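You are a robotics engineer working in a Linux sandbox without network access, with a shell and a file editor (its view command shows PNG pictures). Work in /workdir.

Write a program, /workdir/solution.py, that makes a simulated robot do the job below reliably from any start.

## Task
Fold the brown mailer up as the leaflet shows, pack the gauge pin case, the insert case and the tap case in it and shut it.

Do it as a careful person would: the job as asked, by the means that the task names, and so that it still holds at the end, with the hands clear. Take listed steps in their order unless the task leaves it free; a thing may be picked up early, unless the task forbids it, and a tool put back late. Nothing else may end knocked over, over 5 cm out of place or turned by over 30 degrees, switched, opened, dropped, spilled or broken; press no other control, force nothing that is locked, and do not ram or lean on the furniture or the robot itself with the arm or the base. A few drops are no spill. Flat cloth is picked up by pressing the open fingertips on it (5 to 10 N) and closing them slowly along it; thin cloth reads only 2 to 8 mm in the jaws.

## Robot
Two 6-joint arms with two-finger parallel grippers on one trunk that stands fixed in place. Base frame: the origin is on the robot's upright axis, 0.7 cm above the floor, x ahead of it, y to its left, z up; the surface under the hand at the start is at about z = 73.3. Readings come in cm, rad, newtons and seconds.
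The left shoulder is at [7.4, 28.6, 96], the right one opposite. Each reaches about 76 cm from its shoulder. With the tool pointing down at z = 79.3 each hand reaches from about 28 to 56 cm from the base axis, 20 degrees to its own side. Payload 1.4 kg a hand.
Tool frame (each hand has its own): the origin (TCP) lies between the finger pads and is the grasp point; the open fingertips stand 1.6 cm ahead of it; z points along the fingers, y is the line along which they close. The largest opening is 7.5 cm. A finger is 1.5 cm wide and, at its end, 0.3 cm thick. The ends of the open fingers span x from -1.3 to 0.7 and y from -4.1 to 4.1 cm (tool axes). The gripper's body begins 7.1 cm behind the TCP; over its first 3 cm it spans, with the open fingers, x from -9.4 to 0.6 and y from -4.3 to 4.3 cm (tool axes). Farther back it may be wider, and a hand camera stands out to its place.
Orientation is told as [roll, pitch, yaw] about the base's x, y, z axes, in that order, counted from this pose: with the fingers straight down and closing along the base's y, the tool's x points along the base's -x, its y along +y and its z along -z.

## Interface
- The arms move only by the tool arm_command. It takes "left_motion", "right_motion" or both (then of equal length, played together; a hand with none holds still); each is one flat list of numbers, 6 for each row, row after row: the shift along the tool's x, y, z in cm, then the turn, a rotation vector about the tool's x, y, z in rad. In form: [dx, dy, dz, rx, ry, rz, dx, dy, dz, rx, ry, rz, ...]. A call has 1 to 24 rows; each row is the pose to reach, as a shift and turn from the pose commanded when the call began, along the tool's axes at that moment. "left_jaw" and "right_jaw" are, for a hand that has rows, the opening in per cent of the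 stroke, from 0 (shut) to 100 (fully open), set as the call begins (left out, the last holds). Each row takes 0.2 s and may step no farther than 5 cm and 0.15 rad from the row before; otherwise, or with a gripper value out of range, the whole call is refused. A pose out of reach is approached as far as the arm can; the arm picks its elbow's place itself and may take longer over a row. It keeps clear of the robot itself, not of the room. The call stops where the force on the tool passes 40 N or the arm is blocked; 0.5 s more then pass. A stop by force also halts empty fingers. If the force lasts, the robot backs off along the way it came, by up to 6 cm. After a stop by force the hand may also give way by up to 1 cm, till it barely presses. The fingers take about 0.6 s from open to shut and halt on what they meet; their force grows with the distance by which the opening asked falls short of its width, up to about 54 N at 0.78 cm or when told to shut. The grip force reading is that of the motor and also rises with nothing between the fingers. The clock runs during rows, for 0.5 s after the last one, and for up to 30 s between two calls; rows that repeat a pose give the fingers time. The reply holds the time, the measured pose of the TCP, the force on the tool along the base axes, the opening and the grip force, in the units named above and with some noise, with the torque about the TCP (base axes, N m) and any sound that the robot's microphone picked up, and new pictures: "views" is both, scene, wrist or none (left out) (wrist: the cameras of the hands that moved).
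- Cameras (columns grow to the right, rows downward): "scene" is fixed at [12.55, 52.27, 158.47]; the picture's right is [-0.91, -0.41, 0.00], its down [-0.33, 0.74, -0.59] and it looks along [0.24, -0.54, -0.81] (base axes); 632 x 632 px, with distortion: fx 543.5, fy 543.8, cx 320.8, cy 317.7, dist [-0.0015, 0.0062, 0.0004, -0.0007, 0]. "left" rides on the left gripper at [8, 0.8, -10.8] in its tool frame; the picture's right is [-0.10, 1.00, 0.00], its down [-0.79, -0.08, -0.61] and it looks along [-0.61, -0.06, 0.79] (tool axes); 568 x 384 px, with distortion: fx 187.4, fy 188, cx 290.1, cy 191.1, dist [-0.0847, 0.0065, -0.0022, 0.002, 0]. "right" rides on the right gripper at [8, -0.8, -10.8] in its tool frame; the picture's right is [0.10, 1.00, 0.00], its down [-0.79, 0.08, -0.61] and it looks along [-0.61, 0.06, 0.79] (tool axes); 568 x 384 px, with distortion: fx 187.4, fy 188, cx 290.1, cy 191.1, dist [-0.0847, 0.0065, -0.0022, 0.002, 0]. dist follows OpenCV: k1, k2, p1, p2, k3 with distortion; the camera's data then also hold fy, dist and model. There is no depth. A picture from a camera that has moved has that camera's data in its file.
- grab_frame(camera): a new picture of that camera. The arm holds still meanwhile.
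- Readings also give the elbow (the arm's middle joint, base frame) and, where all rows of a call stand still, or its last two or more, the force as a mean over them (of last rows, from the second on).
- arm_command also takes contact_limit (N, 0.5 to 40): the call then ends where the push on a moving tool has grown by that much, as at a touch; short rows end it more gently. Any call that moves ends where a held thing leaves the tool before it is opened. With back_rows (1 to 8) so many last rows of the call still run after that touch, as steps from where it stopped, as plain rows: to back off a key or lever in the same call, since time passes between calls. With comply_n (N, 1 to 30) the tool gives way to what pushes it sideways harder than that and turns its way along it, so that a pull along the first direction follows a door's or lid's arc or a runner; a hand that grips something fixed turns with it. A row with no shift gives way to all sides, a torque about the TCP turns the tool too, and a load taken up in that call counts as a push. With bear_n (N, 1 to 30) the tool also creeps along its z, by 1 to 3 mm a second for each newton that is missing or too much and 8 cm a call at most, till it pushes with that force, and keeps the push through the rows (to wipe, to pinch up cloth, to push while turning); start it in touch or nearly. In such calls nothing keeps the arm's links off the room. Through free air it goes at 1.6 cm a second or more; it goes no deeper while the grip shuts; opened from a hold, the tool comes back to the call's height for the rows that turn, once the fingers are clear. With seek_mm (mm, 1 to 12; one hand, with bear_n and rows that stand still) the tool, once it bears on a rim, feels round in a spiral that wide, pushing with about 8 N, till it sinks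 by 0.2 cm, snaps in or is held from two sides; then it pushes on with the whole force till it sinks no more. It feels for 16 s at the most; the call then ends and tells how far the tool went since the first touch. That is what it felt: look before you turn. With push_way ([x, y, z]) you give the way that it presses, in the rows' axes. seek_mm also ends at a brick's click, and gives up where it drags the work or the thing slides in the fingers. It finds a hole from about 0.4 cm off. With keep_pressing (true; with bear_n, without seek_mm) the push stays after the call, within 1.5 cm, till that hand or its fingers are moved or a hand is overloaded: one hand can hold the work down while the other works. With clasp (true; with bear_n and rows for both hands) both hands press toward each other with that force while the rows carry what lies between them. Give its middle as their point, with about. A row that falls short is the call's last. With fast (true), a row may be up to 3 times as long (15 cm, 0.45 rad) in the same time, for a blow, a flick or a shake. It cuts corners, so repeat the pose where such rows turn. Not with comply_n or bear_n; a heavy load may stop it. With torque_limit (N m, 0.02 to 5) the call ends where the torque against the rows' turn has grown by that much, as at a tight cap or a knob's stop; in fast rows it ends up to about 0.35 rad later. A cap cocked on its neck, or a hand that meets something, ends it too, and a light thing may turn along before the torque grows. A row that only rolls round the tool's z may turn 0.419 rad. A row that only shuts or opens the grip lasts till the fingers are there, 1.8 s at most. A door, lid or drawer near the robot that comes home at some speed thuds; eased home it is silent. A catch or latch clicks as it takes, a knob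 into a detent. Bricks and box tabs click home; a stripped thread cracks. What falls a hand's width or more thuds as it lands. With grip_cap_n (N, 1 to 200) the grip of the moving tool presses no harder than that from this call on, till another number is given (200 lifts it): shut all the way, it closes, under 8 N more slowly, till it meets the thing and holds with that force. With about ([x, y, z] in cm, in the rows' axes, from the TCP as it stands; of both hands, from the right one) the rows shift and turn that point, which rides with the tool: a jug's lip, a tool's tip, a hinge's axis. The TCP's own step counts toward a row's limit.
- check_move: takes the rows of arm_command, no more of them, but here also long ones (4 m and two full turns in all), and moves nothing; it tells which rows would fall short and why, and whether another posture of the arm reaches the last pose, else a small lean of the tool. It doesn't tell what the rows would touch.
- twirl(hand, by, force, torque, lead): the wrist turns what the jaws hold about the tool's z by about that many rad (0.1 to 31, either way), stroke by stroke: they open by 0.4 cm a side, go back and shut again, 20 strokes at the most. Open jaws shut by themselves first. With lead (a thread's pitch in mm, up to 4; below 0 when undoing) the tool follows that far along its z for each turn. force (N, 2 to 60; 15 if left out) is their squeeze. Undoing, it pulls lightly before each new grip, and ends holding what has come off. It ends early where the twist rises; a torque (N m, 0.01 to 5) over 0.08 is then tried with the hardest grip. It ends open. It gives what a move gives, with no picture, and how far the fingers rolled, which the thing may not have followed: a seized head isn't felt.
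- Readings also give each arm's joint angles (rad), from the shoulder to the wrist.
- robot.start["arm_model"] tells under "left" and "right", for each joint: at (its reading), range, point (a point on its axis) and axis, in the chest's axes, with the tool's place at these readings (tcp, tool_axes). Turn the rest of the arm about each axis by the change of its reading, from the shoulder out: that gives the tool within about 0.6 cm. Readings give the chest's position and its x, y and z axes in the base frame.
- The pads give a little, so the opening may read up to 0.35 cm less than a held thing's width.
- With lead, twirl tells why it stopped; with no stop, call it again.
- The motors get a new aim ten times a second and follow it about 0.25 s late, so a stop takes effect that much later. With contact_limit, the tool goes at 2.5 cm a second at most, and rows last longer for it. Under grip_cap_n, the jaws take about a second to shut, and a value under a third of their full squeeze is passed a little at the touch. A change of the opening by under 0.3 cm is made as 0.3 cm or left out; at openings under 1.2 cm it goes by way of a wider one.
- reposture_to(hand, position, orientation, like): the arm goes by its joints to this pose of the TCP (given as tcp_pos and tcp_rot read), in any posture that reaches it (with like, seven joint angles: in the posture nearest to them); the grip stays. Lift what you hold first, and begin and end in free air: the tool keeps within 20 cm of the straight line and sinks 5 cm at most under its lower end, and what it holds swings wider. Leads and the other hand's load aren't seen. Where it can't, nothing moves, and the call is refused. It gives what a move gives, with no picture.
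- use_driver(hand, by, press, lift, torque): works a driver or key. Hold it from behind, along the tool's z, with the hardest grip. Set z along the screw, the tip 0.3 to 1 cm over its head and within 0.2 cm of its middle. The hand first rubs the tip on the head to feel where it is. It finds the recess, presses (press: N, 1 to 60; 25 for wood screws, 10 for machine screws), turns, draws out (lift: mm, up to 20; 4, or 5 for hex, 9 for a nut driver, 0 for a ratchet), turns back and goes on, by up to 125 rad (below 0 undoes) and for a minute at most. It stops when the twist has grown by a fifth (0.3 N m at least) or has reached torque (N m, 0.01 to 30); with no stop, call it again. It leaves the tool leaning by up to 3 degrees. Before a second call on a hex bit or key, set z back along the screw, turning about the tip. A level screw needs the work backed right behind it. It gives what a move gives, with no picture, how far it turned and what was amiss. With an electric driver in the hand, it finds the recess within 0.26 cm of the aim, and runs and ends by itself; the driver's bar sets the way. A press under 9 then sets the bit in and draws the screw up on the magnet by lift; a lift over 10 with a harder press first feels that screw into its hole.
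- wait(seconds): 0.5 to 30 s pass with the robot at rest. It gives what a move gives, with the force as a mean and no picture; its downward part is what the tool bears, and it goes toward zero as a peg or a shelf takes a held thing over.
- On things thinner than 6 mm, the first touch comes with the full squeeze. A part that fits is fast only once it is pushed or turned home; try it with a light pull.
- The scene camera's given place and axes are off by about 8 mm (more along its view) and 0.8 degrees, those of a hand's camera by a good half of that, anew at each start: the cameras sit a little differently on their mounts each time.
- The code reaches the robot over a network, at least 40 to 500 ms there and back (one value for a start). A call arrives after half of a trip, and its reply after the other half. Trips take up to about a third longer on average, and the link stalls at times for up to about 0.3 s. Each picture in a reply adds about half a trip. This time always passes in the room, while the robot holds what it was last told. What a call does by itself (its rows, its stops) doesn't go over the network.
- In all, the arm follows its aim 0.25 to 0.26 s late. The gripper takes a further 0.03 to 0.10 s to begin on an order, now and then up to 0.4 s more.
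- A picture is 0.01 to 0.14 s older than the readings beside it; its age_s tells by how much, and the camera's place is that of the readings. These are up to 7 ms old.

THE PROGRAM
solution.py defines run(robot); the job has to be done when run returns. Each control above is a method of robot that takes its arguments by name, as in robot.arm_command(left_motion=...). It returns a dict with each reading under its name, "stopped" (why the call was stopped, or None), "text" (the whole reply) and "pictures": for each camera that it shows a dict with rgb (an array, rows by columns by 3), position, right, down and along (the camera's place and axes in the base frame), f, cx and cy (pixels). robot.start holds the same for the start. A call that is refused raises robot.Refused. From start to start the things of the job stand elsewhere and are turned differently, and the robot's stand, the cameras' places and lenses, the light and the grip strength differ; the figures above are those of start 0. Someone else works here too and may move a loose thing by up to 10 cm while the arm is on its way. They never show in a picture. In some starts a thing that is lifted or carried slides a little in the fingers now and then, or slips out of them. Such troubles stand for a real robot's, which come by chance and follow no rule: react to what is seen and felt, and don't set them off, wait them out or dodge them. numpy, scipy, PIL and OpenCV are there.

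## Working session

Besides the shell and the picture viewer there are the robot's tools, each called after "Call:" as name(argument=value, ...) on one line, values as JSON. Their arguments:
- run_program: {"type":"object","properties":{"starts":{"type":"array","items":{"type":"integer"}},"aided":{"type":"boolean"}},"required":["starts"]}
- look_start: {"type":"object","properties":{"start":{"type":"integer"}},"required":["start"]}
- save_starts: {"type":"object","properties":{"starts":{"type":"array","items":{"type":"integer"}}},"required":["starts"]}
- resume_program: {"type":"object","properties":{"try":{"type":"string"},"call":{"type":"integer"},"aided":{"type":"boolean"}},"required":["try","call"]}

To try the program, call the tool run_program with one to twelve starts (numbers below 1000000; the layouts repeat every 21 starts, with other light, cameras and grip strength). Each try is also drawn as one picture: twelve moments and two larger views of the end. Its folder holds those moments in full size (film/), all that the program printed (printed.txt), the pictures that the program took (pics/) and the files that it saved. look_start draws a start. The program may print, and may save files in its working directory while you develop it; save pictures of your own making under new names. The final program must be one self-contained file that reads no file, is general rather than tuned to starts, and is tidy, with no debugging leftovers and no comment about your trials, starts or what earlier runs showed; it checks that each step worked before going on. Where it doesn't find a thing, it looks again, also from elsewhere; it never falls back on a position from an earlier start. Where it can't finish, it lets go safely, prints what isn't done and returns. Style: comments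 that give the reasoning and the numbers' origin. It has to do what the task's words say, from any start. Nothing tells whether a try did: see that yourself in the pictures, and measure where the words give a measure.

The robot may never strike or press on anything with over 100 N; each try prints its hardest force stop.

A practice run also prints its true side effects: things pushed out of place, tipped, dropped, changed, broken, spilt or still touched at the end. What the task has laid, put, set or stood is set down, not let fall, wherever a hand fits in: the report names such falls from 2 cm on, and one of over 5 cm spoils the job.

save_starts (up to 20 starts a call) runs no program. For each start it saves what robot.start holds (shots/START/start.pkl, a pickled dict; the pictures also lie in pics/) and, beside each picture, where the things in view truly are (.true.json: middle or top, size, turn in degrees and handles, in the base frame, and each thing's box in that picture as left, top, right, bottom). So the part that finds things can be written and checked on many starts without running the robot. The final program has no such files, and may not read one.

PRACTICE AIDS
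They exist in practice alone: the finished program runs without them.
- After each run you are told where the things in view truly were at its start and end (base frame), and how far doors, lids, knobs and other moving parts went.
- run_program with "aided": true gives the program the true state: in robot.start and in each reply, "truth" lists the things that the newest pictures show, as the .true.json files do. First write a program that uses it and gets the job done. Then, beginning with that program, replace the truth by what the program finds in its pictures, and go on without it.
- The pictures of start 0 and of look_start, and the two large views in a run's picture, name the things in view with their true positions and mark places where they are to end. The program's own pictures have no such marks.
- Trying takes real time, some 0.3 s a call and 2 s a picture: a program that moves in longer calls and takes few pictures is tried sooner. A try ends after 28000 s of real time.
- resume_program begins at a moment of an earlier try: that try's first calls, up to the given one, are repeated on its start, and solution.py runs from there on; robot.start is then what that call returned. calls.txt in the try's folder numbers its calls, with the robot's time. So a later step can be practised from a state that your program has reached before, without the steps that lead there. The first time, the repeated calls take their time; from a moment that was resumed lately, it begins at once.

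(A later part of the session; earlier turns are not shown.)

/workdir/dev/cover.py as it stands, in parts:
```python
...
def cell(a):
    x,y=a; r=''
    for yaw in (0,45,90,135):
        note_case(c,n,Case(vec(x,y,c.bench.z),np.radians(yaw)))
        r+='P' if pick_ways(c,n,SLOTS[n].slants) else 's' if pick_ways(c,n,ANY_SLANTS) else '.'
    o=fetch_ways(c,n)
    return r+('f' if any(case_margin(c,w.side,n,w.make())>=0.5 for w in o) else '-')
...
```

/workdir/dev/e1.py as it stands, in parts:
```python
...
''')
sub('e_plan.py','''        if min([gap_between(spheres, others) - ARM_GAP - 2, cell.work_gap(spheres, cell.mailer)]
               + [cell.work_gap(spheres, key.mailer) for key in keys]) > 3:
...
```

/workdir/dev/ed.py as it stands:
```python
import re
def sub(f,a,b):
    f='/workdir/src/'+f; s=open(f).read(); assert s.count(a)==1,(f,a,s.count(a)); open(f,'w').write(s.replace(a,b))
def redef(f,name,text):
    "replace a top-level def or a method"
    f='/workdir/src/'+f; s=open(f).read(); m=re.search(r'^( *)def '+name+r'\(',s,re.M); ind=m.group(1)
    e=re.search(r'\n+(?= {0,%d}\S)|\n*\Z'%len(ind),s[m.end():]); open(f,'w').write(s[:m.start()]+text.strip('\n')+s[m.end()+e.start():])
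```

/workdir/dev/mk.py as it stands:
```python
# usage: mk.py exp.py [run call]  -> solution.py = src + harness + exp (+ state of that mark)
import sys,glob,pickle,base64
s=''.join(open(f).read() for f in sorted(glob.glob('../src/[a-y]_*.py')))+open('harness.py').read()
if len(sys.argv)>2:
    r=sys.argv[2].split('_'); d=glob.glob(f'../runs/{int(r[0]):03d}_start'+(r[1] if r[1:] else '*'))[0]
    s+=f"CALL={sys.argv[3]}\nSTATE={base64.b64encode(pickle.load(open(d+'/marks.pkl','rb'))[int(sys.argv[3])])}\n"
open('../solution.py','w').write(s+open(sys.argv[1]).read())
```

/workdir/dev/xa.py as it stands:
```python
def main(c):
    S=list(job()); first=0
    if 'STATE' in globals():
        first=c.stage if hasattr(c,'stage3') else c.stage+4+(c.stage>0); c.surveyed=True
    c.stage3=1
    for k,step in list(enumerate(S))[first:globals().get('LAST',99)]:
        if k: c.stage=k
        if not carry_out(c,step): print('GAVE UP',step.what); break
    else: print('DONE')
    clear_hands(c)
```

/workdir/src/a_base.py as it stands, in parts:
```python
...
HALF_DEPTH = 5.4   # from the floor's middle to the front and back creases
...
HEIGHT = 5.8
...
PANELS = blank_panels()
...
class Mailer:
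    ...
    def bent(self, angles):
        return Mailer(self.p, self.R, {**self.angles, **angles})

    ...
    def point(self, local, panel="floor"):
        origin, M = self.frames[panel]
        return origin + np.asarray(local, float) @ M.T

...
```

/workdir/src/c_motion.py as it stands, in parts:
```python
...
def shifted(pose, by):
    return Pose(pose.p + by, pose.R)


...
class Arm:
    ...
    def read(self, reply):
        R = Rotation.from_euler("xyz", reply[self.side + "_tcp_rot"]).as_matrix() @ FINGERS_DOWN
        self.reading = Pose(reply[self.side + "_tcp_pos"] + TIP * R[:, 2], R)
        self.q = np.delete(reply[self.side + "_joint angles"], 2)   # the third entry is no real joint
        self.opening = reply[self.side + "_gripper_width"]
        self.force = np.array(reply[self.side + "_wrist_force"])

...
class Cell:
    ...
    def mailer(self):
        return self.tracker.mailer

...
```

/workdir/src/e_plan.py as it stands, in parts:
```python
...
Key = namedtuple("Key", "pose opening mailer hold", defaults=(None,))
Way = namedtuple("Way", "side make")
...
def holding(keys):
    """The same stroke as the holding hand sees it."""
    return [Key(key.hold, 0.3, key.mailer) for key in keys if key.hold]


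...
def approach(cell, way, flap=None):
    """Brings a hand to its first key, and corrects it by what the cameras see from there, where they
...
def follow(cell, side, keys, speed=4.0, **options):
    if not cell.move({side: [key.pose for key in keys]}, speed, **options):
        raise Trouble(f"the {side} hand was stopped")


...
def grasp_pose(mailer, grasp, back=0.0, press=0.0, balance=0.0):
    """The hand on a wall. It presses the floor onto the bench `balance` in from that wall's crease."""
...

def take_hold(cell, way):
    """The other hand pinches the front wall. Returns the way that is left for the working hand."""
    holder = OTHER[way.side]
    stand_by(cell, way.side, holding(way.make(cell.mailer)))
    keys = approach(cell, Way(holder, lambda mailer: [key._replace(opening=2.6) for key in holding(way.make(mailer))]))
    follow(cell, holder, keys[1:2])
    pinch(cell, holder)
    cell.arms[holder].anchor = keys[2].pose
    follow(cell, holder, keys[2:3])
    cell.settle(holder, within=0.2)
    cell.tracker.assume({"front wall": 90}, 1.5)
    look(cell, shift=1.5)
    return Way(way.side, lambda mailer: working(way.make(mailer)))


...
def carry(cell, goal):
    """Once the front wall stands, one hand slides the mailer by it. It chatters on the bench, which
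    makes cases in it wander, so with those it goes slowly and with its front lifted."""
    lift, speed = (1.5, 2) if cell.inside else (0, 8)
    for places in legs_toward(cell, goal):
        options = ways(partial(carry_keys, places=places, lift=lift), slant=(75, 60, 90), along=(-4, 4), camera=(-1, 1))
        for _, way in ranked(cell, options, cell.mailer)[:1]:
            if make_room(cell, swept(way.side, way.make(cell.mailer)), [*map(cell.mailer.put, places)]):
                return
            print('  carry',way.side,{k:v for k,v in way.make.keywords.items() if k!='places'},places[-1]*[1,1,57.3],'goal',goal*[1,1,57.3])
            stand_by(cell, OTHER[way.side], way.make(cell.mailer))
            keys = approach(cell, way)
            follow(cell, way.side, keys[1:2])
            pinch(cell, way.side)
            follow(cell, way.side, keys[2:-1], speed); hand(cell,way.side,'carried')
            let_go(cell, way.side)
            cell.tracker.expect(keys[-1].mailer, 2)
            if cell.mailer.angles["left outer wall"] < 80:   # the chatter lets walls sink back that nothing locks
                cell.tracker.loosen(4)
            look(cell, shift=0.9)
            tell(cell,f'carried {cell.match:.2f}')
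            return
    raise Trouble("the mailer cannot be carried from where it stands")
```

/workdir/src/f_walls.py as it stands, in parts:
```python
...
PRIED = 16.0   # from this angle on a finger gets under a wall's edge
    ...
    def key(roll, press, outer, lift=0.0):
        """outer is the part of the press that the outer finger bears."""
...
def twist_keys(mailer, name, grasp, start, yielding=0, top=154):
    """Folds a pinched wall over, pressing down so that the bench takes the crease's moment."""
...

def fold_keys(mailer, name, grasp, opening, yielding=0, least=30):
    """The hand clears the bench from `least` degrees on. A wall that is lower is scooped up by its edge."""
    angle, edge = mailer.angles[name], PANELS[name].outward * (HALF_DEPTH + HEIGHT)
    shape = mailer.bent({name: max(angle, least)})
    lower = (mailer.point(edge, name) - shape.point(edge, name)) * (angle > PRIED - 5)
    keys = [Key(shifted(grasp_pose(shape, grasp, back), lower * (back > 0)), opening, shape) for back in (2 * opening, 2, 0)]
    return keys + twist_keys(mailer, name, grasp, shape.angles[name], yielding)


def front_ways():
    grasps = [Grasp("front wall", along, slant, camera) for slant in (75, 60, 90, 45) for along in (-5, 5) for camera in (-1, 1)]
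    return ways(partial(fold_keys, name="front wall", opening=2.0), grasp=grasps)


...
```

```bash
cd /workdir/dev; cat > /tmp/e.py <<'E'
exec(open('ed.py').read())
redef('f_walls.py','fold_keys','''def fold_keys(mailer, name, grasp, opening, spare=0.0, yielding=0, least=30):
    """The hand clears the bench from `least` degrees on. A wall that is lower is scooped up by its edge.
    The bench leaves little room for the outer finger; the inner one keeps `spare` more, for a wall seen too low."""
    angle, edge = mailer.angles[name], PANELS[name].outward * (HALF_DEPTH + HEIGHT)
    shape = mailer.bent({name: max(angle, least)})
    lower = (mailer.point(edge, name) - shape.point(edge, name)) * (angle > PRIED - 5)
    aside = spare / 2 * shape.frames[name][1][:, 2]
    keys = [Key(shifted(grasp_pose(shape, grasp, back), aside + lower * (back > 0)), opening + spare, shape)
            for back in (2 * opening, 2, 0)]
    return keys + twist_keys(mailer, name, grasp, shape.angles[name], yielding)
''')
sub('f_walls.py','name="front wall", opening=2.0)','name="front wall", opening=2.0, spare=0.9)')
sub('f_walls.py','''    keys = approach(cell, way)
    follow(cell, way.side, keys[1:3]); hand''','''    keys = approach(cell, way, cell.failures and wall + " wall")
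    follow(cell, way.side, keys[1:3]); hand''')
sub('e_plan.py','''    keys = approach(cell, Way(holder, lambda mailer: [key._replace(opening=2.6) for key in holding(way.make(mailer))]))
''','''    hold = Way(holder, lambda mailer: [key._replace(opening=2.6) for key in holding(way.make(mailer))])
    keys = approach(cell, hold, cell.failures and "front wall")
''')
sub('e_plan.py','''            keys = approach(cell, way)
''','''            keys = approach(cell, way, cell.failures and "front wall")
''')
E
python3 /tmp/e.py; sed -n 1,148p ../src/e_plan.py | sed -n 110,148p; grep -n "look(cell" ../src/*.py | cut -c1-190
```

```text
        corners = carried_to(mailer, places, mailer.point(PANELS["floor"].outline))[0]
        room = cell.bench.inward(corners).min(-1) - 1.5
    return np.minimum(room, [gap_between(spheres, cell.obstacles["leaflet"][::6]) + 0.3
                             for spheres in outline_beads(mailer, places)])


def arrange(cell, *strokes):
    """The best way to do the first stroke, with no case in its path. If there is none, the mailer
    is moved, to a place that suits the other strokes as well if that can be."""
    for attempt in range(16):
        mailer = cell.mailer
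        here = ranked(cell, strokes[0], mailer)
        if here:
            way = here[cell.failures // 2 % len(here)][1]   # each way gets two tries
            side, keys = way.side, way.make(mailer)
            hands = [*swept(side, working(keys)), *swept(OTHER[side], holding(keys))]
            if make_room(cell, hands, [key.mailer for key in keys]):
                continue
            return way
        room = np.minimum(standing_room(cell, mailer, PLACES) + 1, 3)
        for options in strokes:
            some, best = room > 1, 0
            for way in options:
                keys = way.make(mailer)
                best = np.maximum(best, np.minimum(ease_at(cell, way.side, working(keys), PLACES[some]),
                                                   ease_at(cell, OTHER[way.side], holding(keys), PLACES[some])))
            room[some] = np.minimum(room[some], best)
        cost = norm((PLACES - mailer.place)[:, :2]) / 12 + abs(wrap(PLACES[:, 2] - mailer.place[2])) - 1.5 * room
        order = [k for k in np.argsort(cost) if room[k] > 1.2]
        goal = next((PLACES[k] for k in order[:30] + order[30::5]
                     if all(will_do(cell, options, mailer.put(PLACES[k])) for options in strokes)), None)
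        if goal is not None:
            (carry if mailer.angles["front wall"] > 70 else drag)(cell, goal)
        elif len(strokes) > 1:
            strokes = strokes[:-1]
        else:
            break
    raise Trouble("the mailer cannot be brought within reach")

../src/d_survey.py:212:def look(cell, *doubts, shift=0.4):
../src/e_plan.py:176:    look(cell, *[anywhere(flap, before.angles[flap] - 27, before.angles[flap] + 18)] if flap else [])
../src/e_plan.py:254:    look(cell, shift=1.5)
../src/e_plan.py:322:    look(cell)
../src/e_plan.py:326:        look(cell, shift=4)
../src/e_plan.py:356:            look(cell, shift=0.9)
../src/f_walls.py:64:    look(cell, anywhere("front wall", 0, 60), shift=2); tell(cell,f'{cell.match:.2f}')
../src/f_walls.py:104:    look(cell, anywhere(wall + " wall", 10, 105), shift=2); tell(cell,f'{cell.match:.2f}')
../src/f_walls.py:177:    look(cell, shift=1.5); tell(cell,f'tipped {cell.match:.2f}')
../src/g_sides.py:155:    look(cell, shift=1.5); tell(cell,f'{cell.match:.2f}')
../src/g_sides.py:167:    look(cell, anywhere(f"{side} {wall} ear", -32, 120), shift=1.5); tell(cell,f'{cell.match:.2f}')
../src/g_sides.py:209:    look(cell, *[side_states(side)] * (cell.clicks == clicks), shift=1.5); tell(cell,f'{cell.match:.2f}')
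../src/h_cases.py:207:    views = look(cell, shift=1)
../src/i_lid.py:51:    look(cell, anywhere(side + " lid wing", -20, 120), shift=2); tell(cell,f'{cell.match:.2f}')
../src/i_lid.py:79:    look(cell, anywhere(TUCK, 0, 100), anywhere(way.side + " lid wing", 69, 96), shift=1.5); tell(cell,f'{cell.match:.2f}')
../src/i_lid.py:149:    cell.tracker.choose(look(cell, LID_STATES, shift=1.5), LID_STATES); tell(cell,f'{cell.match:.2f}')
../src/y_job.py:83:                find_cases(cell, look(cell, *step.doubts, shift=3)); tell(cell,f'recovered {cell.match:.2f}')
```

```bash
cd /workdir; cat src/i_lid.py; cat src/z_run.py
```

```text
# ------------------------------------------------------------------ the lid

TUCK = "tuck flap"
# The flap is either free or held by the front wall.
LID_STATES = [{"lid": lid, TUCK: tuck} for lid in range(-5, 92, 4) for tuck in (48, 66, 179 - lid) if tuck < 112]


def wring(cell, side, keys):
    """Pinches card at the second key, folds it, and lets it come back by the last four."""
    follow(cell, side, keys[1:2])
    cell.settle(side, within=0.3)
    pinch(cell, side)
    follow(cell, side, keys[2:-4], 6)
    cell.wait(DWELL); hand(cell,side,'top'); snap(cell,'top',side,OTHER[side],'scene')
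    follow(cell, side, keys[-4:-1], 7)
    withdraw(cell, side, 4.5, keys[-1].opening)
    expect_rest(cell, keys[-5].mailer)


def wing_keys(mailer, side, lean, top=160):
    """Pinches a wing from above and turns it against the lid. The hand presses the mailer onto the
    bench the harder the farther it turns, so that the mailer does not turn along."""
    name, s = side + " lid wing", SIDE[side]
    fingers = vec(s * sind(lean), -cosd(lean), 0)

    def key(angle, opening, back=0.0, press=0.0):
        shape = mailer.bent({name: angle, TUCK: mailer.angles[TUCK] - np.interp(angle, (115, top), (0, 35))})
        pose = shape.pose(vec(-12.3 * s, 17.5, 0) - back * fingers, fingers, (-s, 0, 0), panel=name)
        lever = mailer.point((-np.interp(angle, (0, 90, top), (10, 6.5, 4)) * s, HALF_DEPTH, 0)) - pose.p
        return Key(Pose(pose.p, pose.R, -press * UP, np.cross(lever, -press * UP)), opening, shape)

    # The wrist cannot follow a wing that is bent back; the jaws go astride it as if it were not.
    start = max(mailer.angles[name], 0)
    bent_back = mailer.point((-12.3 * s, 17.5, 0), name) - key(start, 0).pose.p
    keys = [Key(shifted(key(start, 0, back).pose, bent_back), 3.2, mailer) for back in (4, 0)]
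    keys += [key(angle, 0.3, press=np.interp(angle, (40, 90, 130), (3, 6, 12))) for angle in np.linspace(start, top, 9)[1:]]
    return keys + [key(130, 0.3), key(100, 0.3), key(94, 2.2), key(94, 2.2, 4)]


def wing_ways(side):
    return sided_ways(wing_keys, side, lean=(42,))


def fold_wing(cell, side):
    way = arrange(cell, wing_ways(side)); print('  wing',way.side,way.make.keywords)
    stand_by(cell, OTHER[side], way.make(cell.mailer))
    wring(cell, side, approach(cell, way, side + " lid wing"))
    cell.tracker.assume({"lid": cell.mailer.angles["lid"], TUCK: -5}, 6)
    look(cell, anywhere(side + " lid wing", -20, 120), shift=2); tell(cell,f'{cell.match:.2f}')


def tuck_keys(mailer, side, slant, sway, held):
    """Pinches the flap from the side and turns it forward, while the lid sways back. It is to rest
    well short of square: only then does it press on the front wall and keep the lid shut."""
    s, lid, tuck = SIDE[side], mailer.angles["lid"], mailer.angles[TUCK]
    fingers = vec(s * cosd(slant), -sind(slant), 0)

    def key(lid, tuck, opening, back=0.0):
        shape = mailer.bent({"lid": lid, TUCK: tuck})
        tip = vec(-4.1 * s, PANELS[TUCK].crease + 2.9, 0) - back * fingers   # so the fingers pass the wing
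        return Key(shape.pose(tip, fingers, (0, -1, 0), panel=TUCK), opening, shape)

    keys = [key(lid, tuck, 3.0, 5), key(lid, tuck, 3.0)]
    keys += [key(*angles, 0.3) for angles in np.linspace((lid, tuck), (-sway, 123), 6)[1:]]
    return with_hold(keys + [key(-20, 85, 0.3), key(10, 61, 0.3), key(-6, 68, 2.6), key(-6, 68, 2.6, 5)], mailer, held)


def tuck_ways():
    return [way for side in SIDE for way in sided_ways(tuck_keys, side, sway=(38, 48), slant=(48, 56), held=holds(side))]


def fold_tuck(cell):
    way = arrange(cell, tuck_ways(), lid_ways()); print('  tuck',way.make.keywords)
    wring(cell, way.side, approach(cell, take_hold(cell, way)))
    let_go(cell, OTHER[way.side])
    cell.tracker.assume({"lid": -6}, 6)
    look(cell, anywhere(TUCK, 0, 100), anywhere(way.side + " lid wing", 69, 96), shift=1.5); tell(cell,f'{cell.match:.2f}')


def nudge_keys(mailer, side, slant, camera):
    """A folded wing that has been brushed stays where it was left. Under 85 degrees it lands on
    the side wall, so a fingertip pushes it well in, from where it springs back to square."""
    name, s = side + " lid wing", SIDE[side]
    R = mailer.R @ axes((s * cosd(slant), 0, -sind(slant)), (0, 0, camera))
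    return [Key(Pose(mailer.bent({name: angle}).point((-12.5 * s, 17.8, 0), name), R), 0,
                mailer.bent({name: max(angle, 90)})) for angle in (40, 80, 120, 80, 40)]


def nudge_wing(cell, side):
    way = arrange(cell, sided_ways(nudge_keys, side, slant=(35, 50), camera=(1, -1))); print('  nudge',way.make.keywords)
    stand_by(cell, OTHER[side], way.make(cell.mailer))
    follow(cell, side, approach(cell, way)[1:])
    cell.tracker.assume({side + " lid wing": 89})


def lid_keys(mailer, camera, lean, firm, tucked=118):
    """One fingertip on the flap draws the lid forward. The other lands on the lid, and the jaws bend the
    flap till its edge passes inside the front wall (104 degrees at least). That finger then shuts the lid."""
    crease, start = PANELS[TUCK].crease, (mailer.angles["lid"], mailer.angles[TUCK])

    def key(shape, tip, finger, tilt, opening, press=0.0, inward=0.0):
        """The tip is that of the front finger (-1) or of the back one (1); they point `tilt` to the back."""
        lid = shape.angles["lid"]
        push = inward * vec(0, sind(lid), -cosd(lid)) - press * vec(0, cosd(lid), sind(lid))
        fingers = cosd(lean) * vec(0, sind(tilt), -cosd(tilt)) - vec(camera * sind(lean), 0, 0)
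        middle = tip - finger * opening / 2 * vec(0, cosd(tilt), sind(tilt)) - 0.5 * abs(sind(lean)) * fingers
        return Key(mailer.pose(middle, fingers, (camera, 0, 0), push), opening, shape)

    def touches(lid, tuck):
        shape = mailer.bent({"lid": lid, TUCK: tuck})
        points = [shape.point((0, crease + along, -HALF_CARD), panel) for along, panel in ((3.5, TUCK), (-3.5, "lid"))]
        return shape, *((points - mailer.p) @ mailer.R)

    def astride(lid, tuck, press=0.0, inward=0.0, lift=0.0):
        shape, front, back = touches(lid, tuck)
        return key(shape, front + lift * UP, -1, max(lid + tuck / 2 - 90, -5), norm(back - front), press, inward)

    def on_lid(lid, tilt, opening, press=0.0):
        shape, _, back = touches(lid, 180 - lid)
        return key(shape, back, 1, tilt, opening, press)

    # Without a firm push toward the hinge, the jaws would squeeze the corner out instead of bending it.
    keys = [astride(*start, lift=3)] + [astride(*values) for values in np.linspace((*start, 0, 0), (30, 92, 2, 0.6 * firm), 4)]
    keys += [astride(32, 105, 2, firm)] + [astride(33, tucked, 2, firm)] * 4
    keys += [astride(45, tucked, 2, 2), astride(57, tucked, 2, 1), astride(75, tucked, 3)]
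    # In the end the idle finger is high and wide of the front wall, where it would bear the press.
    keys += [on_lid(79, 25, 4.2, 4), on_lid(83, 10, 4.9, 4), on_lid(86, 0, 5.8, 5), on_lid(90, -6, 7.0, 9)]
    return keys + [keys[-1]._replace(pose=shifted(keys[-1].pose, 4 * UP))]


def lid_ways(firm=3.5):
    return ways(lid_keys, lean=(0, 20, -20), camera=(1, -1), firm=[firm])


def press_keys(mailer, camera, lean):
    *_, light, firm, above = lid_keys(mailer, camera, lean, 0)
    return [above, light, firm, above]


def press_home(cell, side, keys):
    work_jaws(cell, side, keys[:-1])
    cell.wait(DWELL)
    follow(cell, side, keys[-1:])
    cell.tracker.assume({"lid": 90, TUCK: 90}, 3); snap(cell,'up')
    stand_by(cell, side)
    # On a shut mailer so many edges run side by side that the panels' shades tell more than a fit.
    cell.tracker.choose(look(cell, LID_STATES, shift=1.5), LID_STATES); tell(cell,f'{cell.match:.2f}')


def tuck_in(cell):
    for attempt in range(4 * (cell.mailer.angles["lid"] < 15)):
        arrange(cell, lid_ways())
        if not tidy(cell):
            break
    for side in SIDE:
        if cell.mailer.angles["lid"] < 35 and (cell.failures % 2 or cell.mailer.angles[side + " lid wing"] < 85):
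            with suppress(Trouble):
                nudge_wing(cell, side)
    way = arrange(cell, lid_ways(3.5 + 0.5 * cell.failures)); print('  lid',way.side,way.make.keywords)
    side = way.side
    stand_by(cell, OTHER[side], way.make(cell.mailer))
    keys = approach(cell, way)
    work_jaws(cell, side, keys[1:-7]); snap(cell,'squeezed',OTHER[side],'scene')
    # Half shut, the lid has hardly taken a set yet. A hand that is off its course by now tells
    # that a wing has caught or that the flap has slipped.
    if norm(((cell.pose(side).p - keys[-8].pose.p) @ cell.mailer.R)[1:]) > 1 + 0.15 * cell.failures:
        work_jaws(cell, side, keys[4::-1])
        raise Trouble("the lid's flaps would not go in")
    press_home(cell, side, keys[-7:])


def shut_lid(cell):
    """From 70 degrees on the flaps are inside the walls, and the lid only needs pressing."""
    if cell.mailer.angles["lid"] < 70:
        tuck_in(cell)
    if 70 <= cell.mailer.angles["lid"] < 89:
        way = arrange(cell, ways(press_keys, lean=(0, 20, -20), camera=(1, -1))); print('  press',way.side,way.make.keywords)
        stand_by(cell, OTHER[way.side], way.make(cell.mailer))
        press_home(cell, way.side, approach(cell, way)[1:])


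def run(robot):
    cell, steps = Cell(robot), list(job())
    while steps and carry_out(cell, steps[0]):
        steps.pop(0)
    undone = list(dict.fromkeys(step.what for step in steps))
    try:
        clear_hands(cell)
    except Trouble as trouble:
        undone.append(f"take the hands clear ({trouble})")
    print("Not done: " + "; ".join(undone) if undone else "The mailer is packed and shut.")
```

```bash
cd /workdir/dev; cat > /tmp/e.py <<'E'
exec(open('ed.py').read())
sub('e_plan.py','''def take_hold(cell, way):''','''def stands_loose(mailer):
    """Whether nothing but their creases holds the long walls up. The left side wall is locked first."""
    return mailer.angles["left outer wall"] < 80


def approach_front(cell, way):
    """The approach to the front wall, which a failed try may have bent."""
    return approach(cell, way, "front wall" if cell.failures and stands_loose(cell.mailer) else None)


def take_hold(cell, way):''')
sub('e_plan.py','approach(cell, hold, cell.failures and "front wall")','approach_front(cell, hold)')
sub('e_plan.py','approach(cell, way, cell.failures and "front wall")','approach_front(cell, way)')
sub('e_plan.py','''if cell.mailer.angles["left outer wall"] < 80:   # the chatter lets walls sink back that nothing locks''','''if stands_loose(cell.mailer):   # the chatter lets its walls sink back''')
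sub('f_walls.py','cell.failures and wall + " wall")','wall + " wall" if cell.failures else None)')
E
python3 /tmp/e.py; python3 mk.py xa.py; cat dryall.sh; time sh dryall.sh 0 3 5 8 13 17 2>&1 | tail -30
```

```text
# dry-runs the given layouts, two at a time
cd /workdir/dev; for i in "$@"; do echo $i; done | xargs -P2 -I{} sh -c 'OMP_NUM_THREADS=1 OPENBLAS_NUM_THREADS=1 timeout 120 python3 dry.py {} > ../tmp/err{}.txt 2>&1'
for i in "$@"; do echo "$i: drags $(grep -c '^  drag' ../tmp/d$i/out.txt) carries $(grep -c '^  carry' ../tmp/d$i/out.txt) picks $(grep -c '^  pick' ../tmp/d$i/out.txt) $(grep edge ../tmp/d$i/out.txt) $(tail -2 ../tmp/d$i/out.txt | tr '\n' ' ')"; grep -B1 TROUBLE ../tmp/d$i/out.txt | grep -v '^--' | paste - - | uniq -c | cut -c1-220; cat ../tmp/err$i.txt | tail -3; done
0: drags 1 carries 6 picks 4   edge 22.5 0.0 leaflet 69.0 DONE == MARK 503 end t 967.499999999999 cpu 41 
3: drags 1 carries 8 picks 4   edge 30.5 0.05 leaflet 74.0 DONE == MARK 543 end t 1058.6999999999996 cpu 37 
      1 pack the tap case: the tap case has come down on something	TROUBLE 16 ['carry_out', 'pack', 'put_in', 'ld', 'lay_down']
      1 shut the lid: the lid's flaps would not go in	TROUBLE 10 ['carry_out', 'shut_lid', 'tuck_in']
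5: drags 0 carries 6 picks 5   edge 31.5 0.15 leaflet 81.0 DONE == MARK 506 end t 977.199999999999 cpu 30 
8: drags 1 carries 12 picks 5   edge 32.5 0.0 leaflet 76.0 DONE == MARK 692 end t 1423.3999999999967 cpu 57 
      4 shut the lid: the lid's flaps would not go in	TROUBLE 10 ['carry_out', 'shut_lid', 'tuck_in']
13: drags 1 carries 9 picks 5   edge 16.5 -0.03 leaflet 63.0 DONE == MARK 576 end t 1148.7999999999984 cpu 52 
      1 shut the lid: the lid's flaps would not go in	TROUBLE 10 ['carry_out', 'shut_lid', 'tuck_in']
17: drags 1 carries 9 picks 4   edge 22.0 0.12 leaflet 69.0 DONE == MARK 565 end t 1100.4999999999989 cpu 59 
      1 shut the lid: the lid's flaps would not go in	TROUBLE 10 ['carry_out', 'shut_lid', 'tuck_in']
real	2m43.024s
user	4m30.865s
sys	0m6.848s
```

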